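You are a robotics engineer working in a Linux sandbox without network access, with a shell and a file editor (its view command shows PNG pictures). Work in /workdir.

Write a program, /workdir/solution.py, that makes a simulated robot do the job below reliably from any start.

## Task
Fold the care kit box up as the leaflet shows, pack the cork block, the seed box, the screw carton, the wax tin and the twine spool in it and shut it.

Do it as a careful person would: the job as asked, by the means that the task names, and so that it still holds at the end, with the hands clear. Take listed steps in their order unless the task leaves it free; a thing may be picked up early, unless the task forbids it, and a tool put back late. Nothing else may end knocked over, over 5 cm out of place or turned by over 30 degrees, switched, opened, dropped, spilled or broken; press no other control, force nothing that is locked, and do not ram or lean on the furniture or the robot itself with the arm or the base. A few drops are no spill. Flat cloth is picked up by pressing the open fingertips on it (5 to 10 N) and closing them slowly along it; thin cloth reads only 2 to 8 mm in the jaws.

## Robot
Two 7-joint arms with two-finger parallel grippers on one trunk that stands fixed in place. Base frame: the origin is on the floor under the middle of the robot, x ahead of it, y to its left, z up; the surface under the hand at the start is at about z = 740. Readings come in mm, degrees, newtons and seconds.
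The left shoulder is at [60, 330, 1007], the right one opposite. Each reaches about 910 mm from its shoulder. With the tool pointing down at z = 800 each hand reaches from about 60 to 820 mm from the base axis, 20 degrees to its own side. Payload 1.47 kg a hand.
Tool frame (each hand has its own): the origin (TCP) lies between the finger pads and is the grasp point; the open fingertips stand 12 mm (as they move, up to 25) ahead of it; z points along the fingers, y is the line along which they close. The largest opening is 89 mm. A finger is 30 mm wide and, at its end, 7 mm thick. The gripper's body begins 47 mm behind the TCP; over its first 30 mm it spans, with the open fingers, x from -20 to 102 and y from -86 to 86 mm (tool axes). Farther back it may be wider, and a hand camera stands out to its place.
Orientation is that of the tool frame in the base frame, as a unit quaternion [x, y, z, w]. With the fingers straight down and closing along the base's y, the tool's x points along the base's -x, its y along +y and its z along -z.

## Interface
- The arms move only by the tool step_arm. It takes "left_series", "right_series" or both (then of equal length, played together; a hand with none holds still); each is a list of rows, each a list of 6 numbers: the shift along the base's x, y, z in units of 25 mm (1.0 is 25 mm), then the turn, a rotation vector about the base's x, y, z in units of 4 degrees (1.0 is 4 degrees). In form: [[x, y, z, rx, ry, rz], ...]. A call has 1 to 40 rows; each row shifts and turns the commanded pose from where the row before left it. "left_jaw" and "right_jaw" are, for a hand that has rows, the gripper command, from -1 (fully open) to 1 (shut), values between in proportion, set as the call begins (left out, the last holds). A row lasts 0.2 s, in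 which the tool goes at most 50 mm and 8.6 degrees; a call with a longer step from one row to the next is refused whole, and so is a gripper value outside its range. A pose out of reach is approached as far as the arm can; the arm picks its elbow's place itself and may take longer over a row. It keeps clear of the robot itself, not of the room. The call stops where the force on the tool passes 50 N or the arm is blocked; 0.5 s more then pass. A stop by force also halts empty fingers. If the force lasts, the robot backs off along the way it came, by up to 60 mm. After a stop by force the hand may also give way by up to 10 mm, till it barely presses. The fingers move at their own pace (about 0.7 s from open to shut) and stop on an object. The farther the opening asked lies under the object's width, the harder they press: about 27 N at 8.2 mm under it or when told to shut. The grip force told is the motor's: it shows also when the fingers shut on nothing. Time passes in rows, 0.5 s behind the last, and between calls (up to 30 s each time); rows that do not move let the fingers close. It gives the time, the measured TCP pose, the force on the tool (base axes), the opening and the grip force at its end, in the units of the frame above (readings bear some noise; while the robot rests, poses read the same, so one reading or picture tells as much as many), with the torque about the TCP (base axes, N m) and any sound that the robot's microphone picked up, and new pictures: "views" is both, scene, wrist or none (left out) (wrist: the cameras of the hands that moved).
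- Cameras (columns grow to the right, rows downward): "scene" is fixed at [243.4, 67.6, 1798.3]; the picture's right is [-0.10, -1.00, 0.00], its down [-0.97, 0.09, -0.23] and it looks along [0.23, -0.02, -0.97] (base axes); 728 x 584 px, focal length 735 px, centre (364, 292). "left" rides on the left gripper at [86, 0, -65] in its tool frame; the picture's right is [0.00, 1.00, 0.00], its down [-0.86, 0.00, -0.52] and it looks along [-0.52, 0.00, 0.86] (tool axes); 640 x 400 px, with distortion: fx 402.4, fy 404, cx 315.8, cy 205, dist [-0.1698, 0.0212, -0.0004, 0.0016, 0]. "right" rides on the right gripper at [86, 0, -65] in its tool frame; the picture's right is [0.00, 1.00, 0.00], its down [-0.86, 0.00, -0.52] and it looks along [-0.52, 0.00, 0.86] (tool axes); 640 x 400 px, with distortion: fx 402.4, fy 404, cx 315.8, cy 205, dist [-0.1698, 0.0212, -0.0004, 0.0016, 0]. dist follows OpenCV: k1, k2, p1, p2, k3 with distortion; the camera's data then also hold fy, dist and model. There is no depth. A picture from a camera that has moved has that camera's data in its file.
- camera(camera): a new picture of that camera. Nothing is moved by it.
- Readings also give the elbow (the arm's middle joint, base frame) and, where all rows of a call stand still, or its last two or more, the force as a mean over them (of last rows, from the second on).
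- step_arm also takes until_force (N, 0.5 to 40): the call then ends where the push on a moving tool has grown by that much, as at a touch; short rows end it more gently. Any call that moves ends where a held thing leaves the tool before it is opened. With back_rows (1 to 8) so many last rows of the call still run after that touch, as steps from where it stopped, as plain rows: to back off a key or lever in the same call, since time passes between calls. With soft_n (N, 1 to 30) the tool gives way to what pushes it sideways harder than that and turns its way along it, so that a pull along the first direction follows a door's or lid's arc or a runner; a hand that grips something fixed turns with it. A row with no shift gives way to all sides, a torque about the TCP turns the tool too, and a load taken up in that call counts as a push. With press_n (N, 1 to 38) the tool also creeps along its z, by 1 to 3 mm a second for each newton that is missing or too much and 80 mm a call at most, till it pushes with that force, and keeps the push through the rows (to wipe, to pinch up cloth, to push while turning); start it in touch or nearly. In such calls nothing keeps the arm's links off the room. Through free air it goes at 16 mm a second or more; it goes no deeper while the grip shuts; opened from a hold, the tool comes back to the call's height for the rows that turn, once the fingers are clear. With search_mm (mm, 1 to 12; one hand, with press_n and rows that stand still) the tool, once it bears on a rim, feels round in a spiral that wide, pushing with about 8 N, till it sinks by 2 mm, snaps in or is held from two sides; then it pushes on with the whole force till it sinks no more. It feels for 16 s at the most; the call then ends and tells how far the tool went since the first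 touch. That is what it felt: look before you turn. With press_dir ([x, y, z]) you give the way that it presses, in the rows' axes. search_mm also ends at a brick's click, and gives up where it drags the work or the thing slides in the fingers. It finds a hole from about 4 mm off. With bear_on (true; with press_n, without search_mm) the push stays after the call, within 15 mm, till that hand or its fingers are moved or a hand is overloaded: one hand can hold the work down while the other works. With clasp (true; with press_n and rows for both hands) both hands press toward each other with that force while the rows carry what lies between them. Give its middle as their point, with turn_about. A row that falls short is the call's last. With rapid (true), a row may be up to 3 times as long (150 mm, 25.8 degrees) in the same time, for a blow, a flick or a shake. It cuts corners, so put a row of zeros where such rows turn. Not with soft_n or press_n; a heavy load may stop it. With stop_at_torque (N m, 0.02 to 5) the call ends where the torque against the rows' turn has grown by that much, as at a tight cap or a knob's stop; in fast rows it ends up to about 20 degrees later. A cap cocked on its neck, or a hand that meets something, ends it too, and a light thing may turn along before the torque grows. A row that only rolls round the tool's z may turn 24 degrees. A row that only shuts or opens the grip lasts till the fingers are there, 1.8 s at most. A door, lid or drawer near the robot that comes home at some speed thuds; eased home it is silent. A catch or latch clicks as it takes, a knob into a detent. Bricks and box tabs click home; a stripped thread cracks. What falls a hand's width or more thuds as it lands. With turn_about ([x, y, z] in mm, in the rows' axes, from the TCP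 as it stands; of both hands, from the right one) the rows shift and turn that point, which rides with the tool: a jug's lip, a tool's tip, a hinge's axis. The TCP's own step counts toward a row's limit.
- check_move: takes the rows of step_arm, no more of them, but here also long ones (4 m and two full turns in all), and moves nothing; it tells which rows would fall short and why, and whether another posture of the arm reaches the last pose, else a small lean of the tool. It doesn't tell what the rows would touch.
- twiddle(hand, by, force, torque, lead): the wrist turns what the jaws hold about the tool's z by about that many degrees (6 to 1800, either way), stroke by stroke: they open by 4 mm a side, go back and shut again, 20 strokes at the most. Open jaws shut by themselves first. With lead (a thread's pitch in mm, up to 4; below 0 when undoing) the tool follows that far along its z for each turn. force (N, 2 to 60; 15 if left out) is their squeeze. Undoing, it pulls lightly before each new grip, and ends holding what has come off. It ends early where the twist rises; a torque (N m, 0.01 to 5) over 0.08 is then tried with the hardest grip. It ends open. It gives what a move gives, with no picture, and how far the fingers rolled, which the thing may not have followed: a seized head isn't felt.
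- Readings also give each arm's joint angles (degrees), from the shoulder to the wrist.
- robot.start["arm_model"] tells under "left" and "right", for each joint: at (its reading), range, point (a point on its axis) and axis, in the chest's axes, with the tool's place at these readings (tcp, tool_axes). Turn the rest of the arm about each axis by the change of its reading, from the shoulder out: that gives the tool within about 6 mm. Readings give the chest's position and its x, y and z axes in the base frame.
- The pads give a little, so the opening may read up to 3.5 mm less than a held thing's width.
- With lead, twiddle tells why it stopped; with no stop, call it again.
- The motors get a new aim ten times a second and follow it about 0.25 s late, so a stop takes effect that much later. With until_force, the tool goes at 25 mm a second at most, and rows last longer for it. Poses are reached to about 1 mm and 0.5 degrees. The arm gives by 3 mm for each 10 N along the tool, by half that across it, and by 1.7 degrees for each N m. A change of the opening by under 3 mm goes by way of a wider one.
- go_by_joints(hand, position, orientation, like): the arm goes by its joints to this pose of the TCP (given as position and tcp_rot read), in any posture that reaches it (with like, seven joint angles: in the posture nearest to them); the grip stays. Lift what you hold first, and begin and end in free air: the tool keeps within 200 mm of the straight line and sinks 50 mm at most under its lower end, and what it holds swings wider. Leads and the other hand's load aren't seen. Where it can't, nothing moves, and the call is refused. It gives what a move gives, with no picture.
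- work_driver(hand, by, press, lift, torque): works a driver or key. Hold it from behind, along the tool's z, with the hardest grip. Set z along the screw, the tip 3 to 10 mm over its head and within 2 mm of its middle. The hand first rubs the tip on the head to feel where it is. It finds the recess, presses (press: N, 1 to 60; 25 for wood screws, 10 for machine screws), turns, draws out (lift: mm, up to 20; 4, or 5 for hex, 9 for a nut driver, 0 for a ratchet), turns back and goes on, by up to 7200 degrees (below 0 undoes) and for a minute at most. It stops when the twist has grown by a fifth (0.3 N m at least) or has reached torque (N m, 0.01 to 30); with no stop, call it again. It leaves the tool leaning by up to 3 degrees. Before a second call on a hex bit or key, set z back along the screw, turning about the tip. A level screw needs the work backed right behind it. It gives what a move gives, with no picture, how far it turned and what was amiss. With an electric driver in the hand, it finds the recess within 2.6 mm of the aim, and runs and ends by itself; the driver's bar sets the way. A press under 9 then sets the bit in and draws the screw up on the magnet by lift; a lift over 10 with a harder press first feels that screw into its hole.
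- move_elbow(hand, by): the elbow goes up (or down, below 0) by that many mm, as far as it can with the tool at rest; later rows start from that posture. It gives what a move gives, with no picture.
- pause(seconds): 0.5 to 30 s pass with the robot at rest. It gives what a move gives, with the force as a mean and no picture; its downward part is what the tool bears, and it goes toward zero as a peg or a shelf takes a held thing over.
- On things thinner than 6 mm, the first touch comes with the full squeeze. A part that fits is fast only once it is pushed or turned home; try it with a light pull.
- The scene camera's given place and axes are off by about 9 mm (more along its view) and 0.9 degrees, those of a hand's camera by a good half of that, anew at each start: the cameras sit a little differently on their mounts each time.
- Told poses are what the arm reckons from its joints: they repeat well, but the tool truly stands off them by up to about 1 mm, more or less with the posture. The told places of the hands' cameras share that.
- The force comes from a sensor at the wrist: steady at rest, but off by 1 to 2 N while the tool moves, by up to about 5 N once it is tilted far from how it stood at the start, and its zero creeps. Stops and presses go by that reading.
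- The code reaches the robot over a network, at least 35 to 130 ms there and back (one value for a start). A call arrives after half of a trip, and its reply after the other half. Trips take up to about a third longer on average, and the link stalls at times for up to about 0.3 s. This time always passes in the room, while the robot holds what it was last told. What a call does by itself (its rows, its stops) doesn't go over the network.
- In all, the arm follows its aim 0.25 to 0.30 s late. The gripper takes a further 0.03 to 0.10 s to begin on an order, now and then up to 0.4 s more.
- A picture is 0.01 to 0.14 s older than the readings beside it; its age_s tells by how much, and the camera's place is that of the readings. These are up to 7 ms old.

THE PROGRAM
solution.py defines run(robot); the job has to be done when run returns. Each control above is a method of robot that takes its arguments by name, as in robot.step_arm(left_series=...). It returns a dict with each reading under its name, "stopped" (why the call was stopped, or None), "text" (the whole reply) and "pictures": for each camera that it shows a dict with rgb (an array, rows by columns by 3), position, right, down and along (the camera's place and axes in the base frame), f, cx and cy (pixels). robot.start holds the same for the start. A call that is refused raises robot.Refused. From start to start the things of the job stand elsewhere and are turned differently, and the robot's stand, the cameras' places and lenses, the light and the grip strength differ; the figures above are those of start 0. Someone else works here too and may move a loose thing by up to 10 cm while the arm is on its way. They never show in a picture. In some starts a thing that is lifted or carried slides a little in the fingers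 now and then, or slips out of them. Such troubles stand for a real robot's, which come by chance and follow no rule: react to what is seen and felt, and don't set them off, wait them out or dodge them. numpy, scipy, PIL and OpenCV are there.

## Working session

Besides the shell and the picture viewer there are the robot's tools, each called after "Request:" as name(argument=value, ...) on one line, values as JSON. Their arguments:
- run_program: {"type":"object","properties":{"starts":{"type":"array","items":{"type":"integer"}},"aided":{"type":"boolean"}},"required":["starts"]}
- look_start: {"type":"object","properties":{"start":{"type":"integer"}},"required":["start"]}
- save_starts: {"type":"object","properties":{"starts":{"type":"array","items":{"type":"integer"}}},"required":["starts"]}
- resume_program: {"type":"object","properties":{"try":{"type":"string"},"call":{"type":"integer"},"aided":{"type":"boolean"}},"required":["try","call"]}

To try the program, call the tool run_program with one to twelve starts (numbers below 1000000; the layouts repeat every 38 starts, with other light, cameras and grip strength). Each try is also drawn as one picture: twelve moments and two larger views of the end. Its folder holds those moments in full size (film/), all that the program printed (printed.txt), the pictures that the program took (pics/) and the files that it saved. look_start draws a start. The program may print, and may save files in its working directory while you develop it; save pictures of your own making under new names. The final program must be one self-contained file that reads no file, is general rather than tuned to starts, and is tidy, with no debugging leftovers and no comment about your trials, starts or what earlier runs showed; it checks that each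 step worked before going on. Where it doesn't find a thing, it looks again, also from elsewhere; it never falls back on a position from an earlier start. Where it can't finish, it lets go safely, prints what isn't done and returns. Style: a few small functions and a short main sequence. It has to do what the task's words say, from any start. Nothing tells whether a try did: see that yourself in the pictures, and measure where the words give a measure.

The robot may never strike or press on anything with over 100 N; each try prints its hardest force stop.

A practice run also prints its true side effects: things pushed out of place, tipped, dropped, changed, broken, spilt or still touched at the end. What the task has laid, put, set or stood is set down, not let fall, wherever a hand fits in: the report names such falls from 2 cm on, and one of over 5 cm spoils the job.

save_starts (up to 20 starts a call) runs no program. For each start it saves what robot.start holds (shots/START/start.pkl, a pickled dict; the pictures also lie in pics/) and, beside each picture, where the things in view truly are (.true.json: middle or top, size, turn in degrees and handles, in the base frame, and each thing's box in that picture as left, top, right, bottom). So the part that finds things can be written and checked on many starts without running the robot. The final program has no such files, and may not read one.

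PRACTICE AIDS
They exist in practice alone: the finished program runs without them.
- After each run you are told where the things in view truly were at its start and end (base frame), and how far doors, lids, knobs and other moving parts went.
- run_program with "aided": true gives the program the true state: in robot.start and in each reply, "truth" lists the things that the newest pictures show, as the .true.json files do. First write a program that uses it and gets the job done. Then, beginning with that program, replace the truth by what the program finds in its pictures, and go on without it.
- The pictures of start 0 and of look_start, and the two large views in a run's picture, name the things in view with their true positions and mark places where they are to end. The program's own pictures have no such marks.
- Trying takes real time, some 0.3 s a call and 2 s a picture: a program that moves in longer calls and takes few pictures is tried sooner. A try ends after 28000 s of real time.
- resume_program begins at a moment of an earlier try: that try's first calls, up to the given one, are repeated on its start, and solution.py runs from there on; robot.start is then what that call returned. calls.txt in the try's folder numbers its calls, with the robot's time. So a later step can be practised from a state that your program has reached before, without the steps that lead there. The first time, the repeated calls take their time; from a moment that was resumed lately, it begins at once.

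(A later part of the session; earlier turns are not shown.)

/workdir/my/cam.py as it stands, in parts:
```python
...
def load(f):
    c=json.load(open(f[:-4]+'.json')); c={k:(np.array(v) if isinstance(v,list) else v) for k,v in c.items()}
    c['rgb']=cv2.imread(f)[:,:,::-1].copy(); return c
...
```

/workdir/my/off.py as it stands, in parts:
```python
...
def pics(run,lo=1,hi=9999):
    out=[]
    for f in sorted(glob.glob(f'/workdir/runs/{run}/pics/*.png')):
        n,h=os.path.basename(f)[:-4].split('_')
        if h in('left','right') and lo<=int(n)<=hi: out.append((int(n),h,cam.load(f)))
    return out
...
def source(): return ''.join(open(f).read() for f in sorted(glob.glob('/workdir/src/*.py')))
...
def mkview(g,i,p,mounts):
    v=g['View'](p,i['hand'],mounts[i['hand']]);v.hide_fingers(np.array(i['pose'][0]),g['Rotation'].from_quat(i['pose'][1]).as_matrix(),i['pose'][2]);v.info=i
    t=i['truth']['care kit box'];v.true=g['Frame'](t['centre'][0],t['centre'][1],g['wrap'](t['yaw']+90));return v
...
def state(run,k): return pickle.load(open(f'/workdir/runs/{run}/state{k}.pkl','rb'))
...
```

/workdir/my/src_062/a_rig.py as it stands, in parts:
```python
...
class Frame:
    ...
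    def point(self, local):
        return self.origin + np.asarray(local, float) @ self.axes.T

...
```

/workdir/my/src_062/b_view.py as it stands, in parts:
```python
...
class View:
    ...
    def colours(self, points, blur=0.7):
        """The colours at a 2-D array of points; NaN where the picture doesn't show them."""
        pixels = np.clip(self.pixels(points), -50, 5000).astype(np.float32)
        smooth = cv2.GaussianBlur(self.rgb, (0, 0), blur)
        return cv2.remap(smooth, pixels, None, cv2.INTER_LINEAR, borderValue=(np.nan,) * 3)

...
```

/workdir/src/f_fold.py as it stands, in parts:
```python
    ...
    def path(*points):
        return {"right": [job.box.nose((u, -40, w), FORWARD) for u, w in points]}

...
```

View /workdir/pics/lid_a.png

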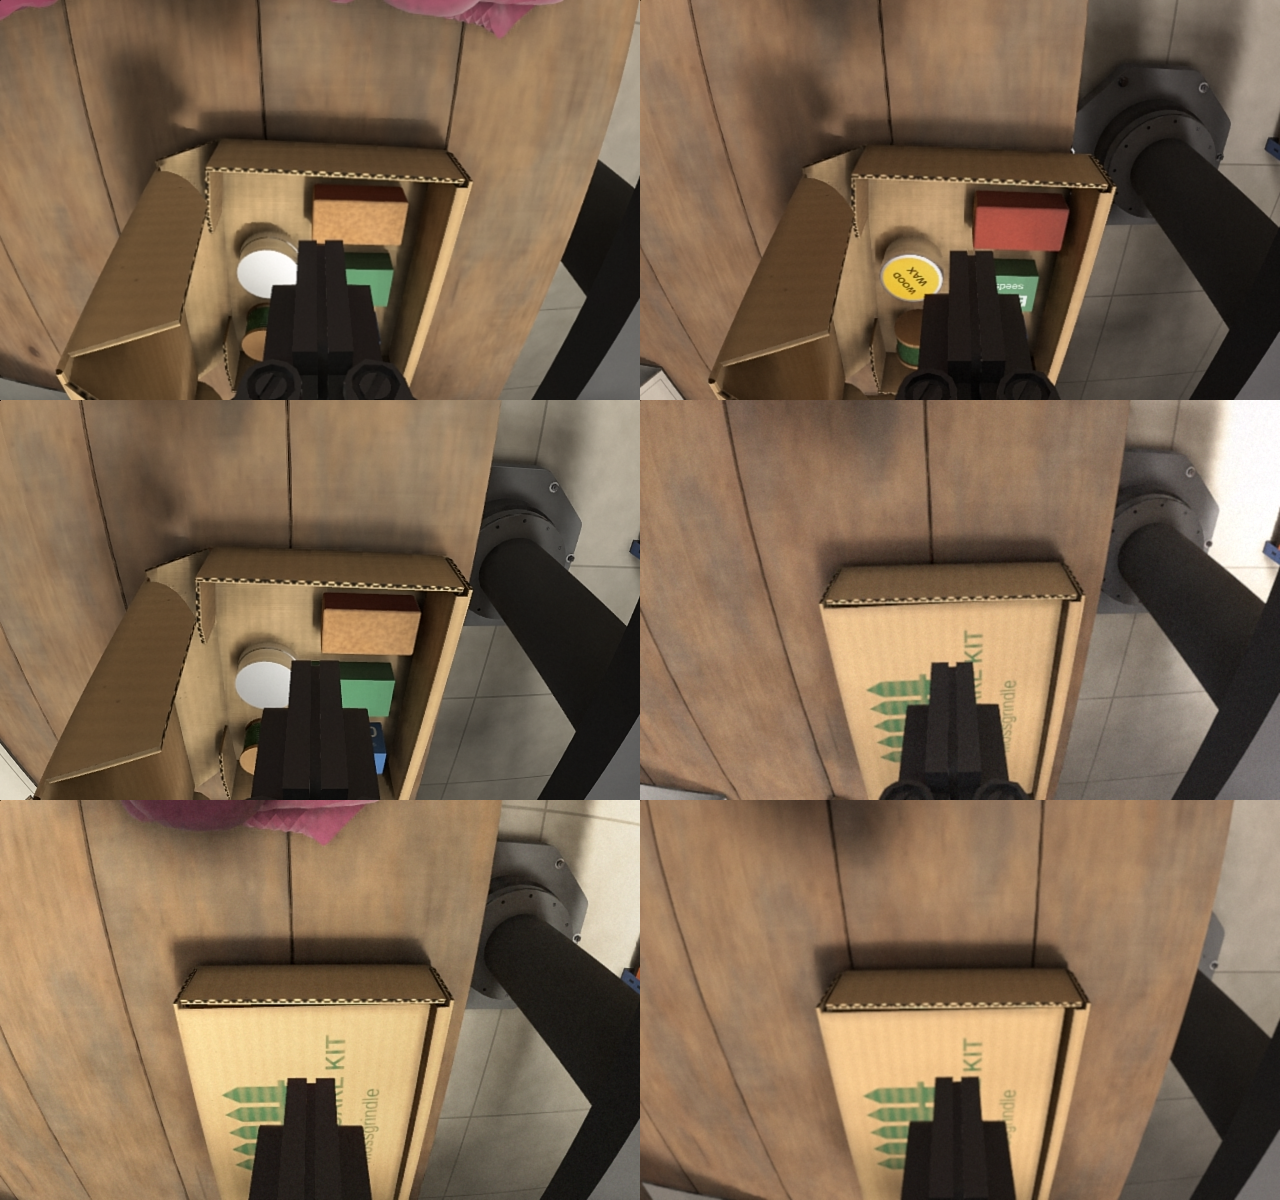

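```bash
cd /workdir; python3 - <<'E'
import sys; sys.path.insert(0,'my')
from off import *
import cv2,glob
g={}; exec(source(),g)
for d in sorted(glob.glob('runs/0[56]*')):
    r=os.path.basename(d)
    try:
        info=[json.loads(l) for l in open(f'runs/{r}/pics.jsonl')]
    except Exception as e: continue
    if not any('lid_angle' in i['where'] or 'shut' in i['where'] and i['hand']=='right' for i in info): continue
    i=info[-1]
    f=sorted(glob.glob(f'runs/{r}/pics/*_right.png'))[-1]
    p=cam.load(f)
    ks=sorted(int(os.path.basename(s)[5:-4]) for s in glob.glob(f'runs/{r}/state*.pkl'))
    try:
        st=state(r,ks[-1]); v=mkview(g,i,p,st['mounts'])
    except Exception as e: print(r,e); continue
    b=st['box']; B=g['Frame'](*b) if not hasattr(b,'x') else b
    us,vs=np.arange(-45,60,3.),np.arange(-88,-40,3.)
    pts=np.stack(np.broadcast_arrays(us[:,None],vs[None],45.),-1)
    c=v.colours(B.point(pts)); t=g['tint'](c)
    med=np.nanmedian(t.reshape(-1,3),0)
    ok=np.isfinite(t).all(-1)
    dev=np.abs(t-med).max(-1)[ok]
    print(r,i['where'],ok.mean().round(2),(med*100).round(),'even',[(dev<x).mean().round(2) for x in (.05,.08,.12)])
E
for r in 17 54; do grep -n -i "force\b.*50\|passes\|stopped" runs/065_start$r/log.txt | cut -c1-260 | head; done
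```

```text
052_start1 look<is_shut<shut_lid 0.75 [ 47.   8. 524.] even [np.float64(0.95), np.float64(0.97), np.float64(0.98)]
052_start5 look<is_shut<shut_lid 0.68 [ 55.   9. 518.] even [np.float64(0.94), np.float64(0.99), np.float64(0.99)]
053_start0 'care kit box'
053_start11 'care kit box'
053_start17 'care kit box'
053_start8 'care kit box'
057_start10 look<is_shut<shut_lid 0.76 [ 44.   6. 528.] even [np.float64(0.95), np.float64(0.98), np.float64(0.98)]
057_start14 look<is_shut<shut_lid 0.69 [ 39.   7. 537.] even [np.float64(0.98), np.float64(0.98), np.float64(0.98)]
057_start19 look<is_shut<shut_lid 0.74 [ 46.   5. 521.] even [np.float64(0.94), np.float64(0.97), np.float64(0.98)]
057_start24 look<is_shut<shut_lid 0.61 [ 52.   6. 522.] even [np.float64(0.98), np.float64(1.0), np.float64(1.0)]
057_start6 look<is_shut<shut_lid 0.76 [ 48.   8. 529.] even [np.float64(0.95), np.float64(0.97), np.float64(0.98)]
058_start12 look<is_shut<shut_lid 0.67 [ 32.   9. 519.] even [np.float64(0.47), np.float64(0.66), np.float64(0.92)]
058_start15 look<is_shut<shut_lid 0.62 [ 40.   9. 538.] even [np.float64(0.97), np.float64(0.98), np.float64(0.98)]
058_start18 look<is_shut<shut_lid 0.73 [ 42.   7. 534.] even [np.float64(0.98), np.float64(0.98), np.float64(0.98)]
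058_start23 look<is_shut<shut_lid 0.72 [ 45.  11. 537.] even [np.float64(0.83), np.float64(0.96), np.float64(0.97)]
058_start4 look<is_shut<shut_lid 0.7 [ 52.   7. 527.] even [np.float64(0.94), np.float64(0.97), np.float64(0.98)]
058_start9 look<is_shut<shut_lid 0.73 [ 35.  12. 543.] even [np.float64(0.94), np.float64(0.98), np.float64(0.99)]
062_start10 look<lid_angle<shut_lid 0.73 [ 45.   6. 524.] even [np.float64(0.97), np.float64(0.98), np.float64(0.98)]
062_start14 look<lid_angle<shut_lid 0.67 [ 39.   7. 537.] even [np.float64(0.99), np.float64(0.99), np.float64(0.99)]
062_start2 look<lid_angle<shut_lid 0.78 [ 50.   8. 533.] even [np.float64(0.95), np.float64(0.96), np.float64(0.97)]
062_start3 look<lid_angle<shut_lid 0.61 [ 54.   9. 522.] even [np.float64(0.89), np.float64(1.0), np.float64(1.0)]
062_start5 look<lid_angle<shut_lid 0.69 [ 55.   9. 522.] even [np.float64(0.93), np.float64(0.99), np.float64(0.99)]
062_start6 look<lid_angle<shut_lid 0.79 [ 47.   9. 535.] even [np.float64(0.94), np.float64(0.95), np.float64(0.95)]
062_start9 look<lid_angle<shut_lid 1.0 [ 44.   7. 525.] even [np.float64(0.03), np.float64(0.08), np.float64(0.22)]
064_start11 look<lid_angle<shut_lid 0.71 [ 47.  10. 529.] even [np.float64(0.96), np.float64(0.97), np.float64(0.97)]
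064_start12 look<lid_angle<shut_lid 0.7 [ 32.   9. 521.] even [np.float64(0.41), np.float64(0.76), np.float64(0.96)]
064_start15 look<lid_angle<shut_lid 0.7 [ 32.  13. 544.] even [np.float64(0.98), np.float64(0.99), np.float64(0.99)]
064_start18 look<lid_angle<shut_lid 0.74 [ 41.   8. 538.] even [np.float64(0.98), np.float64(0.99), np.float64(1.0)]
064_start19 look<lid_angle<shut_lid 0.79 [ 46.   5. 524.] even [np.float64(0.93), np.float64(0.96), np.float64(0.97)]
064_start4 look<lid_angle<shut_lid 0.71 [ 51.   8. 533.] even [np.float64(0.88), np.float64(0.96), np.float64(0.96)]
064_start8 look<lid_angle<shut_lid 0.89 [ 54.  10. 528.] even [np.float64(0.95), np.float64(0.96), np.float64(0.96)]
065_start0 look<lid_angle<shut_lid 0.71 [ 49.   6. 524.] even [np.float64(0.96), np.float64(0.97), np.float64(0.97)]
065_start17 look<lid_angle<shut_lid 0.57 [ 51.   7. 502.] even [np.float64(0.05), np.float64(0.08), np.float64(0.18)]
065_start23 look<lid_angle<shut_lid 0.75 [ 47.  10. 531.] even [np.float64(0.86), np.float64(0.97), np.float64(0.98)]
065_start24 look<lid_angle<shut_lid 0.67 [ 53.   5. 467.] even [np.float64(0.05), np.float64(0.09), np.float64(0.14)]
065_start41 look<lid_angle<shut_lid 0.69 [ 50.   7. 497.] even [np.float64(0.09), np.float64(0.16), np.float64(0.28)]
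065_start45 look<lid_angle<shut_lid 0.76 [ 53.   7. 527.] even [np.float64(0.96), np.float64(0.97), np.float64(0.97)]
065_start49 look<lid_angle<shut_lid 0.74 [ 62.   8. 498.] even [np.float64(0.0), np.float64(0.1), np.float64(0.33)]
065_start54 look<lid_angle<shut_lid 0.88 [ 57.   5. 499.] even [np.float64(0.05), np.float64(0.09), np.float64(0.18)]
28:26 t46 slide_blank<place_blank L [-91.6  78.1   2.2] F[0.  0.1 1.2] g0.0 R [258.3 -70.5   2.6] F[0.8 0.2 0.3] g0.0 !! stopped in row 17 (left hand): the force on the tool passed its limit at 50 N (the readings are from after the stop); the commanded pose is
156:122 t221 pry_up<crease_front_wall L [46.  73.9  1.3] F[ 0.4  2.6 38.4] g0.0 R [-183.2  -24.6   -0.1] F[-0.2  0.2 -0.3] g0.0 !! stopped in row 6 (right hand): the force on the tool changed by as much as was asked; the commanded pose now lies on the row's li
192:151 t272 ease_off<pinch_tabs_home<lock_front_wall R [-42.8 -52.   -3.4] F[0.4 0.5 0. ] g77.9 !! stopped in row 3 (right hand): the held thing left the tool; the commanded pose is now the measured one
370:290 t527 draw_clear<pack L [-21.9  64.5  23.9] F[-0.2  0.3  0.5] g0.0 !! stopped in row 16 (left hand): the force on the tool changed by as much as was asked; the commanded pose now lies on the row's line, as far along as the tool got
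390:306 t553 draw_clear<pack L [-21.6  62.6  23.8] F[-0.2 -0.2  0.4] g0.0 !! stopped in row 17 (left hand): the force on the tool changed by as much as was asked; the commanded pose now lies on the row's line, as far along as the tool got
414:326 t588 put<put<pack L [-21.  -57.    5.1] F[-0.6  0.   0.3] g34.0 !! stopped in row 15 (left hand): the force on the tool changed by as much as was asked; the commanded pose now lies on the row's line, as far along as the tool got
476:375 t657 draw_clear<pack L [-20.8  83.1  37.9] F[-0.7  0.5  0.3] g0.0 !! stopped in row 12 (left hand): the force on the tool changed by as much as was asked; the commanded pose now lies on the row's line, as far along as the tool got
499:393 t683 let_go<let_go R [  19.6 -280.1  146.4] F[0.1 0.5 0.1] g0.0 !! stopped in row 1 (left hand): the held thing left the tool; the commanded pose is now the measured one
521:412 t710 put<put<pack L [-21.4   0.3   4.8] F[-0.5  0.   0.1] g35.4 !! stopped in row 15 (left hand): the force on the tool changed by as much as was asked; the commanded pose now lies on the row's line, as far along as the tool got
567:449 t766 put<put<pack L [-23.1  57.2   4.9] F[-0.4  0.   0.1] g25.8 !! stopped in row 15 (left hand): the force on the tool changed by as much as was asked; the commanded pose now lies on the row's line, as far along as the tool got
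42:38 t63 slide_blank<place_blank L [-100.2  121.9    3.1] F[-0.1 -0.5  1.3] g0.0 R [204.6 -99.7   3. ] F[-0.  -0.4  3.8] g0.0 !! stopped in row 9 (right hand): the force on the tool passed its limit at 50 N (the readings are from after the stop); the commande
52:46 t73 slide_blank<place_blank L [-96.8 123.4   3. ] F[-0.6  0.  -0.1] g0.0 R [ 200.  -111.     3.6] F[0.1 0.4 1. ] g0.0 !! stopped in row 7 (right hand): the force on the tool passed its limit at 50 N (the readings are from after the stop); the commanded p
251:202 t349 roll_inner_wall<lock_front_wall L [-69.1  76.4   7.2] F[0.2 0.5 4.3] g50.3 R [-46.6 -51.3  -4.3] F[-0.5 -0.4 20.2] g66.3 !! stopped in row 18 (right hand): the held thing left the tool; the commanded pose is now the measured one
255:206 t354 ease_off<pinch_tabs_home<lock_front_wall R [-45.8 -51.3  -2.8] F[-0.6  0.2  2.1] g64.3 !! stopped in row 3 (right hand): the held thing left the tool; the commanded pose is now the measured one
430:342 t612 draw_clear<pack L [-18.4  65.5  24.9] F[-0.1  0.4  0.8] g0.0 !! stopped in row 16 (left hand): the force on the tool changed by as much as was asked; the commanded pose now lies on the row's line, as far along as the tool got
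449:357 t638 draw_clear<pack L [-20.2  61.9  24.9] F[0.1 0.1 0.9] g0.0 !! stopped in row 16 (left hand): the force on the tool changed by as much as was asked; the commanded pose now lies on the row's line, as far along as the tool got
473:377 t672 put<put<pack L [-21.9 -57.2   4.3] F[-0.3  0.2  0.9] g34.0 !! stopped in row 15 (left hand): the force on the tool changed by as much as was asked; the commanded pose now lies on the row's line, as far along as the tool got
521:416 t731 put<put<pack L [-21.3   1.4   4.5] F[-0.2  0.6  1. ] g35.4 !! stopped in row 15 (left hand): the force on the tool changed by as much as was asked; the commanded pose now lies on the row's line, as far along as the tool got
567:453 t786 put<put<pack L [-23.4  57.8   8.4] F[ 0.1 -0.   1.1] g25.8 !! stopped in row 15 (left hand): the force on the tool changed by as much as was asked; the commanded pose now lies on the row's line, as far along as the tool got
615:492 t844 put<put<pack L [ 38.5 -12.5   4.9] F[0.5 0.3 0.6] g45.2 !! stopped in row 15 (left hand): the force on the tool changed by as much as was asked; the commanded pose now lies on the row's line, as far along as the tool got
```

```bash
cd /workdir; cat src/g_goods.py src/h_pack.py
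```

```text
# ---------------------------------------------------------------- the goods

# Ranges of warmth, greenness and lightness, counted from those of the table's wood.
ORANGE = (0.11, -0.02, -0.3), (0.6, 0.12, 9)
BROWN = (0.2, -0.09, -9), (0.9, 0.12, 9)
RED = (0.1, -0.6, -9), (0.9, -0.09, 0)
SCARLET = (0.1, -0.7, -9), (1.3, -0.14, 9)
GREEN = (-1.0, 0.12, -9), (-0.1, 0.9, 9)
BLUE = (-3, -0.2, -9), (-0.65, 0.12, 9)
YELLOW = (-0.02, 0.14, -0.5), (3, 1.0, 9)
TAN = (0.03, -0.025, -0.5), (0.36, 0.12, 9)
CREAM = (-0.06, 0.02, 0.25), (0.24, 0.12, 9)
SILVER = (-0.9, -0.1, -0.15), (-0.15, 0.1, 9)
# A brown top stands out from card only by its warmth, and the hand may shade it.
TOP_SHIFTS = (0, 0, 0), (0.045, 0, 0), (0.095, 0, 0), (0.08, 0, -0.45)
CLEARLY = 0.78        # a likeness that leaves no doubt
BOARD = 12.0
LABEL = 0.85          # of the tin's width
CIRCLE = np.array([heading(angle) for angle in range(0, 360, 15)])
SQUARE = np.array([(1, 1, 0), (-1, 1, 0), (-1, -1, 0), (1, -1, 0)])


class Shape:
    """A way in which a good may lie: its size, and the colours of its top and its sides.

    One that rolls lies on its round side, which then counts as its top.
    """

    def __init__(self, size, top, sides=(), rolls=False):
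        self.top, self.sides, self.rolls = top, sides, rolls
        self.length, self.width, self.height = size
        self.round = self.length == self.width
        self.rim = (CIRCLE if self.round else SQUARE) * size / 2
        if rolls:
            self.ends = np.array([(CIRCLE[:, (0, 2, 1)] + (0, end, 1)) * size / 2 for end in (1, -1)])
        elif sides:
            self.ends = np.array([self.rim + self.height * UP, self.rim])
        else:
            self.ends = np.array([LABEL * self.rim + self.height * UP] * 2)


class Good:
    """A thing to pack: its place in the box and its shapes, the upright one first.

    It keeps where it was seen (frame), where the hand last had it (touched), where the fingers didn't get round it
    (balked) and how often it has been drawn aside.
    """

    def __init__(self, name, slot, *shapes):
        self.name, self.slot, self.shapes = name, slot, shapes
        self.frame, self.shape, self.floor, self.quality = None, shapes[0], BOARD, 0.0
        self.touched, self.balked, self.draws = None, None, 0

    def has_balked(self):
        return bool(self.balked) and self.frame.is_near(self.balked, 5, 360)

    def forget(self):
        self.frame, self.quality = None, 0.0


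GOODS = [("cork block", (-22, -57), Shape((60, 34, 22), [ORANGE], [BROWN, RED]),
          Shape((60, 34, 22), [SCARLET], [SCARLET]), Shape((60, 22, 34), [SCARLET], [SCARLET, BROWN])),
         ("seed box", (-22, 1), Shape((58, 36, 20), [GREEN], [GREEN]), Shape((58, 20, 36), [GREEN], [GREEN])),
         ("screw carton", (-24, 58), Shape((50, 32, 26), [BLUE], [BLUE]), Shape((50, 26, 32), [BLUE], [BLUE])),
         ("wax tin", (38, -12), Shape((46, 46, 22), [YELLOW]),
          Shape((46, 46, 22), [SILVER], [SILVER]), Shape((46, 22, 46), [SILVER], rolls=True)),
         ("twine spool", (40, 55), Shape((38, 38, 30), [TAN, CREAM], [GREEN]), Shape((36, 25, 37), [GREEN], rolls=True))]


def painted(tints, colours):
    mask = np.zeros(tints.shape[:2], np.uint8)
    for low, high in colours:
        mask |= ((tints > low) & (tints < high)).all(-1)
    return cv2.morphologyEx(mask, cv2.MORPH_CLOSE, np.ones((7, 7)))


def likeness(view, shape, top, sides, frame, floor):
    """How well the shape, standing in this frame, covers its colours in the picture (1 at best)."""
    near, far = sorted(frame.point(shape.ends + floor * UP), key=lambda end: np.linalg.norm(end.mean(0) - view.position))
    face, body = view.pixels(near), view.pixels(np.vstack([near, far]))
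    halo = body.mean(0) + 1.3 * (body - body.mean(0))
    low = np.clip(halo.min(0), 0, top.shape[::-1]).astype(int)
    high = np.clip(halo.max(0) + 1, 0, top.shape[::-1]).astype(int)
    if (high - low).min() < 2:
        return 0.0
    zone = np.zeros((high - low)[::-1], np.uint8)
    hulls = [cv2.convexHull(np.round(16 * (points - low)).astype(np.int32)) for points in (halo, body, face)]
    for label, hull in zip((1, 3, 1) if shape.rolls else (1, 2, 3), hulls):
        cv2.fillConvexPoly(zone, hull, label, shift=4)
    top, sides = (mask[low[1]:high[1], low[0]:high[0]] for mask in (top, sides))
    score = float(top[zone == 3].sum()) + float(sides[zone == 2].sum()) - float((top | sides)[zone == 1].sum())
    return 16 ** 2 * score / (cv2.contourArea(hulls[1]) - shape.rolls * cv2.contourArea(hulls[2]))


def climb(score, frame):
    """Shift and turn the frame, in ever smaller steps, while that raises its score."""
    best = score(frame)
    for step in (8, 4, 2, 1, 0.5):
        moves = step * np.vstack([np.diag([1, 1, 2]), -np.diag([1, 1, 2])])
        while True:
            frames = [Frame(frame.x + dx, frame.y + dy, frame.yaw + spin) for dx, dy, spin in moves]
            scores = [score(other) for other in frames]
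            if max(scores) <= best:
                break
            best, frame = max(scores), frames[np.argmax(scores)]
    return best, frame


def floor_under(job, view, place):
    """The height of what a thing at this place stands on: the box's base, the grey board or the table."""
    u, v, _ = job.box.local(place.origin)
    if abs(u) < 70 and abs(v) < 100:
        return CARD
    tints = tint(view.colours(place.point([40 * CIRCLE + BOARD * UP]))) - job.ground.wood[view.hand]
    grey = (tints[..., 0] < -0.17) & (tints[..., 2] < 0.2)
    return BOARD if grey.sum() > 0.35 * np.isfinite(tints[..., 0]).sum() else 0.0


def fits(job, view, shape, top, sides, area):
    """Quality, frame and floor of the shape, fitted to each of the likeliest patches of its top's colour."""
    cells = grid(*(np.arange(low, high, 4) for low, high in area), BOARD + shape.height)
    pixels = np.clip(view.pixels(cells), -50, 5000).astype(np.float32)
    seen = cv2.remap(top.astype(np.float32), pixels, None, cv2.INTER_LINEAR)
    blobs = cv2.GaussianBlur(seen, (0, 0), 2.5) - cv2.GaussianBlur(seen, (0, 0), 7)
    peaks = np.argwhere((blobs == cv2.dilate(blobs, np.ones((9, 9)))) & (blobs > 0.15))
    for i, j in sorted(peaks, key=lambda peak: -blobs[tuple(peak)])[:4]:
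        floor = floor_under(job, view, Frame(*cells[i, j, :2]))
        for yaw in (0,) if shape.round else (0, 60, 120):
            start = Frame(*cells[i, j, :2], yaw)
            yield *climb(lambda frame: likeness(view, shape, top, sides, frame, floor), start), floor


def spot(job, view, good):
    """Find the good in a picture, upright anywhere or fallen near where the hand last had it; keep the best sight."""
    tints = tint(cv2.GaussianBlur(view.rgb, (0, 0), 1)) - job.ground.wood[view.hand]
    packed = [other.frame for other in job.goods.values() if other.touched and other.frame and other is not good]
    table = np.array([(job.ground.edge - 30, 860), (-440, 560)])
    guesses = [(good.shapes[0], shift, table) for shift in TOP_SHIFTS]
    if good.touched:
        area = np.clip(good.touched.origin[:2, None] + (-130, 130), table[:, :1], table[:, 1:])
        guesses[1:1] = [(shape, TOP_SHIFTS[0], area) for shape in good.shapes[1:]]
    for shape, shift, area in guesses:
        if any(shift) and good.quality > CLEARLY:
            break
        top, sides = painted(tints - shift, shape.top), painted(tints, shape.sides)
        for quality, frame, floor in fits(job, view, shape, top, sides, area):
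            is_new = not any(frame.is_near(other, 24, 360) for other in packed)
            if is_new and quality > max(good.quality, 0.7 if any(shift) else 0.57):
                good.frame, good.shape, good.floor, good.quality = frame, shape, floor, quality


# ---------------------------------------------------------------- packing

CARRY = 58
ROOF = 40             # a good must be lower than this for the lid to shut
TIGHT = 9             # of the room that the fingers like to have, they can do without this much
THINNEST = 16         # of the goods, should one have fallen on its side
OVERLOOK = [(430, 150, 180), (440, 270, -160), (450, -100, 180), (520, 100, -90), (520, 100, 90)]


def look_for(job, good):
    """Look where the hand last had the good, over the board and elsewhere, noting the other goods on the way."""
    last = [good.touched] if good.touched else []
    places = [(at.x, at.y, bearing(at.origin - SHOULDER["left"]) - 140) for at in last] + OVERLOOK
    for k, (x, y, azimuth) in enumerate(places):
        if good.quality > CLEARLY and (k > 1 or all(other.frame for other in job.goods.values())):
            break
        job.rig.move(job.rig.swing("left", *ROOM.tips((x, y, 230), down(azimuth)), clear=LOOK), gap=89)
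        view = job.rig.look("left")
        for other in job.goods.values():
            if other.quality <= CLEARLY:
                spot(job, view, other)
    require(good.frame, "the %s is not to be seen" % good.name)


def neighbours(job, good):
    """Points on the outlines of the other goods and of the box's walls."""
    outlines = [other.frame.point(share * other.shape.rim + (1 - share) * np.roll(other.shape.rim, 1, 0))
                for other in job.goods.values() if other.frame and other is not good for share in (0.25, 0.5, 0.75, 1)]
    return np.vstack(outlines + [job.box.point(WALLS)])


def crowding(shape, centre, tool, around):
    """How far the things around reach into the room that a good and the fingers beside it like to have."""
    x, y, _ = np.abs((around - centre) @ tool).T
    return max(np.minimum(HALF_FINGER + TIGHT - x, shape.width / 2 + 19 + TIGHT - y).max(),
               np.minimum(shape.length / 2 - x, shape.width / 2 - y).max())


def grasp_axes(job, good):
    """Tool axes that grip the good's width, with fingers and camera clear of what stands around."""
    centre, around = good.frame.origin, neighbours(job, good)
    arm = bearing(centre - SHOULDER["left"])

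    def option(azimuth):
        rolled = np.clip(wrap(azimuth - arm), -168, 168)
        tool = down(arm + rolled)
        camera = centre + 115 * tool[:, 0]
        u, v, _ = job.box.local(camera)
        near = 5 * max(0, crowding(good.shape, centre, tool, around) - 3) + 5 * max(0, min(u - 50, 150 - abs(v)))
        return near + 2 * max(0, camera[0] - 660) + abs(wrap(azimuth - arm - rolled)) + abs(rolled + 125) / 20, tool

    azimuths = range(0, 360, 10) if good.shape.round else (good.frame.yaw, good.frame.yaw + 180)
    return min(map(option, azimuths), key=lambda pair: pair[0])[1]


def above(good, tool, height):
    return ROOM.tips((good.frame.x, good.frame.y, height), tool)


def require_held(job, good):
    good.touched = Frame(*job.rig.tips("left")[:2])
    require(job.rig.gap("left") > THINNEST, "the %s is not in the hand" % good.name)


def aim(job, good):
    """Look at the good from close above, following it if it has been moved; give the tool axes to grip it with."""
    rig = job.rig
    for height in (100, 100, 140, 180):
        if not good.frame:
            look_for(job, good)
        expected, aimed = good.frame.origin, grasp_axes(job, good)
        rig.move(rig.swing("left", *above(good, aimed, LOOK), clear=LOOK), gap=89)
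        rig.move({"left": [above(good, aimed, height)]})
        good.forget()
        spot(job, rig.look("left"), good)
        if good.frame and np.linalg.norm(good.frame.origin - expected) < 25:
            tool = grasp_axes(job, good)
            if tool[:, 0] @ aimed[:, 0] > 0.8:
                return tool
    raise Trouble("the %s doesn't show from close by" % good.name)


def draw_clear(job, good, tool):
    """Draw the good, under the shut fingertips, away from what leaves the fingers no room; a tall one keels over."""
    rig, centre, around = job.rig, good.frame.origin, neighbours(job, good)

    def cost(shift):
        tight = sum(max(0, crowding(good.shape, centre + part * shift, tool, around)) for part in (0.3, 0.6, 1, 1, 1))
        way = -abs(shift @ tool[:, 1]) if good.shape.height > ROOF else np.linalg.norm(shift) / 10
        return tight + way + 4 * max(0, job.ground.edge + 50 - (centre + shift)[0])

    shift = min(np.vstack([length * CIRCLE for length in (8, 13, 19, 26, 36)]), key=cost)
    if good.has_balked():
        shift *= 1.6
    if good.floor == CARD:
        u = job.box.local(centre)[0]
        job.go("right", [(u, -121, TRAVEL), (u, -121, 25)], gap=0)
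    touch = centre + 4 * unit(shift) - TABLE * UP
    rig.move({"left": [ROOM.tips(touch + TRAVEL * UP, tool)]}, gap=0)
    rig.attempt({"left": [ROOM.tips(touch + (good.floor + 8) * UP, tool)]}, mm=3, until_force=3)
    require(rig.tips("left")[2] > TABLE + good.floor + 12, "the %s is not where it was seen" % good.name)
    good.touched = good.balked = good.frame
    good.draws += 1
    rig.press("left", 6, -UP, [STILL] * 3 + [row(shift / 7)] * 8)


def pick(job, good, tool, gap):
    rig = job.rig
    rig.move({"left": [above(good, tool, CARRY)]}, gap=gap)
    rig.attempt({"left": [above(good, tool, good.floor + 2)]}, mm=5, until_force=6)
    if rig.tips("left")[2] > TABLE + good.floor + good.shape.height - 6:
        good.balked = good.frame
        raise Trouble("the fingers don't get round the " + good.name)
    rig.grip("left", 0)
    require_held(job, good)
    carry(job, good, {"left": [above(good, tool, CARRY)]}, mm=15)


def carry(job, good, path, mm=25):
    stopped = job.rig.attempt(path, mm=mm)
    require_held(job, good)
    require(not stopped, stopped)


def route(job, good):
    """Two stops on the way to the box's left wall that keep the good from passing over the others."""
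    start, end = job.box.local(good.frame.origin), np.array([good.slot[0], 110, 0])
    around = job.box.local(neighbours(job, good)[:-len(WALLS)])

    def cost(stops):
        way = np.vstack([np.linspace(a, b, 10) for a, b in zip([start, *stops], [*stops, end])])
        nearest = np.linalg.norm(way[:, None] - around, axis=2).min(1, initial=np.inf)
        return np.linalg.norm(np.diff(way, axis=0), axis=1) @ (1 + np.maximum(0, 35 - nearest[1:]))

    free = [(u, v, 0) for u in range(-40, 201, 30) for v in range(160, 461, 30) if v > 145 + 0.7 * u]
    return min(((first, (u, 160, 0)) for first in free for u in (-40, -10, 20)), key=cost)


def put(job, good):
    """Carry the good low over the box's wall and set it down in its place, or else take it back."""
    rig, (u, v) = job.rig, good.slot
    home, stops = rig.pose("left"), [job.box.tips(stop + CARRY * UP, BACKWARD) for stop in route(job, good)]
    carry(job, good, {"left": [rig.shifted("left", position) for position, _ in stops]})
    carry(job, good, rig.swing("left", *stops[-1]))
    rig.raise_elbow("left")
    carry(job, good, {"left": [job.box.tips((u, across, CARRY), BACKWARD) for across in (110, v)]})
    rig.attempt({"left": [job.box.tips((u, v, 1), BACKWARD)]}, mm=4, until_force=5)
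    require_held(job, good)
    if rig.tips("left")[2] > TABLE + 20:
        carry(job, good, rig.swing("left", *home, clear=CARRY))
        raise Trouble("the %s doesn't go down in the box" % good.name)
    rig.grip("left", rig.gap("left") + 8)


def confirm_packed(job, good):
    """Look at the good's place; a good that doesn't show clearly there is where the hand has felt it settle."""
    place = Frame(*job.box.point((*good.slot, 0))[:2], job.box.yaw)
    job.rise("left")
    job.go("left", [(*good.slot, 100)], BACKWARD, gap=89)
    good.forget()
    spot(job, job.rig.look("left"), good)
    if good.quality <= CLEARLY:
        good.frame = place
    require(good.frame.is_near(place, 12, 360), "the %s doesn't stay in its place" % good.name)
    good.quality = 1.0


def pack(job, name):
    """Pack a good, first drawing it clear if need be; one that has fallen in and can't be taken up again stays in."""
    good = job.goods[name]
    job.rig.move({"left": [job.rig.lifted("left", LOOK),
                           job.rig.shifted("left", job.box.tips((-20, 190, LOOK), BACKWARD)[0])]})
    job.confirm("right", 20, -130)
    job.rig.move(job.hover("right", 20, -280))
    try:
        tool = aim(job, good)
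        tight = crowding(good.shape, good.frame.origin, tool, neighbours(job, good))
        is_low, is_in = good.shape.height < ROOF, good.floor == CARD
        if is_low and tight < TIGHT and not good.has_balked():
            pick(job, good, tool, gap=good.shape.width + 17 - np.clip(tight, 1, TIGHT))
            put(job, good)
            confirm_packed(job, good)
        elif not (is_low and is_in) or good.draws < 4 and job.box.local(good.frame.origin)[1] > 30:
            draw_clear(job, good, tool)
            raise Trouble("the %s can't be gripped where it lies" % good.name)
    except Trouble:
        good.forget()
        raise
```

```bash
cd /workdir; cat src/e_job.py; sed -n 18,34p runs/065_start17/log.txt | cut -c1-220; sed -n 34,56p runs/065_start54/log.txt | cut -c1-220; grep -c "passed its limit" runs/06[2-5]*/log.txt runs/05[78]*/log.txt | grep -v ":0"
```

```text
# ---------------------------------------------------------------- the job's state

TRAVEL = 66           # fingertips pass over everything that stands on the table
LOOK = 146
FORWARD, BACKWARD = down(0), down(180)
SURVEY = {"right": [(400, -200, 275, 180), (480, -120, 195, 90), (560, -200, 235, 0), (500, -260, 125, -90)],
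          "left": [(420, 200, 275, 180), (400, -80, 235, 180), (450, -150, 155, -90), (520, -60, 195, 0),
                   (500, -40, 115, 90)]}
PARKED = {"right": ROOM.tips((480, -480, 180), outward("right")), "left": ROOM.tips((480, 200, 180), outward("left"))}


class Job:
    """The robot, the table, where the box stands and what has been done to it."""

    def __init__(self, robot):
        self.rig = Rig(robot)
        self.ground = None
        self.box = self.station = ROOM
        self.placing = None
        self.flat = {(panel, hand) for panel in CUTS if panel not in BEHIND_EARS for hand in SIDE}
        self.goods = {data[0]: Good(*data) for data in GOODS}

    def edges(self, hand):
        """The box's edges that this hand's camera can go by."""
        flat = [on_side(side, CUTS[panel]) for panel, side in sorted(self.flat)]
        return np.vstack(flat + ([] if ("slot", hand) in self.flat else [on_side(hand, TRAY)]))

    def lift(self, *panels, hands=tuple(SIDE)):
        """Note that these panels no longer lie flat."""
        self.flat -= {(panel, hand) for panel in panels for hand in hands}

    def lies_flat(self, view, panel):
        return shows(view, on_side(view.hand, CUTS[panel]), self.box)

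    def is_moved(self):
        return not self.box.is_near(self.station, 25, 8)

    def go(self, hand, points, tool=None, **options):
        """Take the fingertips through points of the box's frame."""
        tool = outward(hand) if tool is None else tool
        self.rig.move({hand: [self.box.tips(point, tool) for point in points]}, **options)

    def rise(self, *hands, height=TRAVEL):
        self.rig.move({hand: [self.rig.lifted(hand, height)] for hand in hands})

    def hover(self, hand, u, v, height=LOOK):
        """The path up and over to a place beside or above the box; the hand turns with the box only so far."""
        tool = turn(UP, np.clip(self.box.yaw, -25, 25) - self.box.yaw) @ outward(hand)
        return self.rig.swing(hand, *self.box.tips((u, v, height), tool), clear=TRAVEL)

    def recognise(self, view):
        """Find the box anew in a picture: near where it stood and, unless it is right there, farther off too."""
        edges, best, found = self.edges(view.hand), 0.5, None
        for span, spin, step, doubt in ((12, 5, 1.5, 0), (140, 45, 3, 0.12)):
            yaws = self.box.yaw + np.arange(-spin, spin + 0.1, step / 2)
            frame = refine([view], edges, search([view], edges, self.box, span, yaws, step))
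            quality = agreement([view], edges, frame) - doubt
            if quality > best:
                best, found = quality, frame
            if found and (best > 0.88 or found.is_near(self.box, 4, 1.5)):
                break
        self.box = found or self.box
        return bool(found)

    def locate(self, hand, u, v):
        """Look at the box from above this place, and from higher up if it doesn't show."""
        for height in (LOOK, LOOK + 60, LOOK + 120):
            self.rig.move(self.hover(hand, u, v, height), gap=0)
            view = self.rig.look(hand)
            if self.recognise(view):
                return view
        raise Trouble("the box is not to be seen")

    def confirm(self, hand, u, v):
        view = self.locate(hand, u, v)
        require(not self.is_moved(), "the box has been moved")
        return view

    def bear_on(self, hand, newtons, against=(0, 0, 0)):
        """Press down and keep pressing; the slant toward the shoulder makes up for the arm's give."""
        inward = unit((SHOULDER[hand] - self.rig.tips(hand)) * [1, 1, 0])
        self.rig.bear_on(hand, newtons * unit(0.33 * inward + self.box.axes @ against - UP))

    def pin(self, hand, look, spot, against=(0, 0, 0), lean=0):
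        """Look with one hand, and pin the box down with the other, braced against the push that is to come."""
        other = OTHER[hand]
        self.rig.move(self.hover(hand, *look) | self.hover(other, *spot, TRAVEL), gap=0)
        self.confirm(hand, *look)
        self.go(other, [(*spot, TRAVEL), (*spot, 8.5)], turn(ACROSS, -lean) @ outward(other), mm=20)
        self.bear_on(other, 35, against)
        return self.confirm(hand, *look)


# ---------------------------------------------------------------- finding and placing the blank

def survey(job):
    """Look at the table with both hands; find the blank, the cameras' mounts and the free room."""
    rig = job.rig
    for shift in ((0, 0, 0), (40, 40, 30)):
        poses = {hand: [ROOM.tips(np.add(stop[:3], shift), down(stop[3])) for stop in SURVEY[hand]] for hand in SIDE}
        for hand in SIDE:
            rig.settle(hand, *poses[hand][0])
        views = []
        for hand in ("right", "left"):
            for pose in poses[hand]:
                rig.move({hand: [pose]}, gap=89)
                views.append(rig.look(hand))
            if hand == "right":
                rig.move({hand: [PARKED[hand]]})
        blank = search(views, BLANK[::2], Frame(540, -100), 320, range(-180, 180, 3), 4)
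        blank = refine(views, BLANK, blank, rig.mounts, windows=(10, 7, 4, 2.5, 2))
        if all(agreement([view for view in views if view.hand == hand], BLANK, blank) > 0.5 for hand in SIDE):
            job.box, job.station, job.ground = blank, blank, Ground(views, blank)
            return
        rig.mounts = {hand: np.zeros(6) for hand in SIDE}
    raise Trouble("the flat box is not to be seen")


def slide_blank(job, goal):
    """Slide the blank under two fingertips, each pressing on one of its small panels."""
    spots = [(u, v * SIDE[hand], 0) for panel, u, v in (("front ear", -98, 123), ("back ear", 96, 123), ("wing", 198, 114))
             for hand in SIDE if (panel, hand) in job.flat]

    def cost(pair):
        left, right = (np.array([job.box.point(spot), goal.point(spot)]) for spot in pair)
        far = max(np.linalg.norm(left - SHOULDER["left"], axis=1).max(), np.linalg.norm(right - SHOULDER["right"], axis=1).max())
        overhang = job.ground.edge + 28 - min(left[:, 0].min(), right[:, 0].min())
        crowding = 150 - (left[:, 1] - right[:, 1]).min()
        return max(far, 700) - 0.3 * np.linalg.norm(left[0] - right[0]) + 20 * max(0, overhang, crowding)

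    pair = dict(zip(SIDE, min(((left, right) for left in spots for right in spots), key=cost)))

    def poses(frame, height):
        return {hand: ROOM.tips(frame.point(spot) + UP * (height - TABLE), outward(hand)) for hand, spot in pair.items()}

    job.rig.move({hand: [job.rig.lifted(hand, TRAVEL), poses(job.box, TRAVEL)[hand], poses(job.box, 18)[hand]]
                  for hand in pair}, gap=0)
    job.rig.move({hand: [pose] for hand, pose in poses(job.box, 6).items()}, mm=5)
    way = [Frame(job.box.x + part * (goal.x - job.box.x), job.box.y + part * (goal.y - job.box.y),
                 job.box.yaw + part * wrap(goal.yaw - job.box.yaw)) for part in (0.5, 1)]
    rows = job.rig.rows({hand: [poses(frame, 6)[hand] for frame in way] for hand in pair}, mm=8, degrees=3)
    job.rig.play({hand: [STILL] * 5 + series for hand, series in rows.items()}, press_n=14, press_dir=[0, 0, -1])
    job.box = goal
    job.rise(*pair)


def place_blank(job):
    """Bring the blank square in front of the robot, where both hands reach all round it."""
    goal = job.ground.place(max(460, job.ground.edge + 50), TRAY_ROOM)
    for _ in range(12):
        room = [job.ground.clearance(frame.point(TRAY_ROOM)).min() for frame in (job.box, goal)]
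        if job.box.is_near(goal, 16, 4) and room[0] > min(0, room[1] - 8):
            return
        slide_blank(job, job.ground.waypoint(job.box, goal))
        job.locate("right", *job.box.local(job.box.point((40, 0, 0)) - 130 * ACROSS)[:2])
    require(job.box.is_near(goal, 30, 10), "the flat box doesn't slide into reach")


def true_cameras(job):
    """Fit the cameras' mounts once more, from where they look while the hands work."""
    job.rig.move(job.hover("left", 0, 135) | job.hover("right", 0, -135))
    views = [job.confirm(hand, 0, 135 * SIDE[hand]) for hand in SIDE]
    job.box = refine(views, BLANK, job.box, job.rig.mounts, windows=(5, 3, 2))
17 look<survey PIC left box 418.0 -76.0 -33.0 
18 t31 survey L [519.5 -60.3 193.6] F[0.2 0.  0.2] g88.7
19 t32 raise_elbow<look<survey L [519.1 -60.8 193.4] F[0.1 0.2 0. ] g88.7
20 look<survey PIC left box 418.0 -76.0 -33.0 
21 t35 survey L [500.  -40.6 114.8] F[0.2 0.2 0.1] g88.7
22 t36 raise_elbow<look<survey L [499.7 -40.6 115.1] F[0.1 0.2 0. ] g88.7
23 look<survey PIC left box 418.0 -76.0 -33.0 
==== step 1 placing the flat box after call 23 t 36.4 08:33:57
24 t41 slide_blank<place_blank L [-98.8 124.1  18.2] F[0.1 0.3 0.3] g0.0 R [ 197.1 -114.    17.1] F[0.1 0.3 0.1] g0.0
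25 t42 slide_blank<place_blank L [-97.6 122.5   5.4] F[ 0.2  0.6 -0.2] g0.0 R [ 198.6 -113.3    6.4] F[ 0.2  0.2 -0.4] g0.0
26 t46 slide_blank<place_blank L [-91.6  78.1   2.2] F[0.  0.1 1.2] g0.0 R [258.3 -70.5   2.6] F[0.8 0.2 0.3] g0.0 !! stopped in row 17 (left hand): the force on the tool passed its limit at 50 N (the readings are from a
27 t47 rise<slide_blank<place_blank L [-89.8 153.2  66.1] F[0.1 0.2 0.1] g0.0 R [ 164.4 -129.1   66. ] F[0.3 0.3 0. ] g0.0
28 t49 locate<place_blank R [  56.  -128.9  145.8] F[ 0.6  0.1 -0.1] g0.0
29 look<locate<place_blank PIC right box 440.0 -102.0 -21.0 
   recognise True err [-1.2 -1.8  0.8] agree 1.00 was off [ 18.  -18.7  13.7]
30 t51 slide_blank<place_blank L [-97.3 123.3  17.7] F[-0.   0.3  0.4] g0.0 R [ 199.1 -113.7   18.4] F[ 0.5  0.3 -0.4] g0.0
31 t52 slide_blank<place_blank L [-98.6 122.8   5.7] F[ 0.1  0.4 -0.1] g0.0 R [ 197.6 -114.5    5.5] F[ 0.1 -0.1 -0.2] g0.0
31 t49 slide_blank<place_blank L [-97.9 122.7   5. ] F[ 0.1 -0.1 -0.1] g0.0 R [197.3 113.8   5.5] F[0.1 0.6 0.3] g0.0
32 t54 slide_blank<place_blank L [-150.2   46.2    2.8] F[ 3.6  6.1 14.2] g0.0 R [122.5 157.5   2.4] F[ 5.1 -2.4 13.6] g0.0
33 t55 rise<slide_blank<place_blank L [-97.8 123.   53.6] F[ 0.2 -0.1 -0.3] g0.0 R [198.2 114.   56.9] F[0.3 0.2 0.2] g0.0
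34 t57 locate<place_blank R [156.2 -58.9 146. ] F[0.3 0.5 0.2] g0.0
35 look<locate<place_blank PIC right box 450.0 -167.0 -69.0 wt=1
   recognise True err [ 0.5 -1.3 -0.3] agree 0.76 was off [ -4.  -12.9   5.6]
36 t59 slide_blank<place_blank L [-98.  122.7  17.5] F[-0.  -0.1  0.2] g0.0 R [ 198.1 -114.2   17.7] F[-0.3  0.1  0.2] g0.0
37 t60 slide_blank<place_blank L [-97.8 122.9   6.4] F[-0.   0.2  0.2] g0.0 R [ 198.1 -114.2    5.8] F[0.1 0.2 0.4] g0.0
38 t63 slide_blank<place_blank L [-100.2  121.9    3.1] F[-0.1 -0.5  1.3] g0.0 R [204.6 -99.7   3. ] F[-0.  -0.4  3.8] g0.0 !! stopped in row 9 (right hand): the force on the tool passed its limit at 50 N (the readings a
39 t64 rise<slide_blank<place_blank L [-42.6 149.7  65.8] F[0.  0.  0.5] g0.0 R [ 140.2 -180.    65. ] F[ 0.4  0.1 -0.1] g0.0
40 t65 locate<place_blank R [129.6 -93.8 146. ] F[0.5 0.8 0.3] g0.0
41 look<locate<place_blank PIC right box 451.0 -167.0 -68.0 wt=1
   recognise False err [ 1.6  1.4 23.7] agree 0.03 was off [ 1.6  1.4 23.7]
42 t67 locate<place_blank R [131.5 -93.2 206.2] F[ 0.1 -0.1  0.1] g0.0
43 look<locate<place_blank PIC right box 451.0 -167.0 -68.0 wt=1
   recognise True err [ 0.3 -1.4  0.7] agree 0.79 was off [ 1.6  1.4 23.7]
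44 t70 slide_blank<place_blank L [-97.4 124.1  18.5] F[0.6 0.1 0.2] g0.0 R [ 197.7 -114.2   18. ] F[0.1 0.2 0.2] g0.0
45 t71 slide_blank<place_blank L [-98.4 121.9   4.9] F[ 0.1 -0.4  0.1] g0.0 R [ 198.7 -113.1    6. ] F[0.3 0.1 0.3] g0.0
46 t73 slide_blank<place_blank L [-96.8 123.4   3. ] F[-0.6  0.  -0.1] g0.0 R [ 200.  -111.     3.6] F[0.1 0.4 1. ] g0.0 !! stopped in row 7 (right hand): the force on the tool passed its limit at 50 N (the readings are 
47 t74 rise<slide_blank<place_blank L [-38.9 150.6  65.4] F[-0.2  0.1  0.1] g0.0 R [ 131.7 -188.    64.6] F[ 0.3 -0.   0.2] g0.0
48 t76 locate<place_blank R [126.7 -95.8 146.2] F[0.4 0.3 0.3] g0.0
49 t77 raise_elbow<look<locate R [126.7 -96.  146. ] F[ 0.4 -0.2  0.2] g0.0
50 look<locate<place_blank PIC right box 451.0 -167.0 -67.0 wt=1
runs/062_start1/log.txt:6
runs/062_start5/log.txt:1
runs/063_start16/log.txt:1
runs/064_start16/log.txt:23
runs/065_start17/log.txt:1
runs/065_start54/log.txt:2
runs/058_start7/log.txt:2
```

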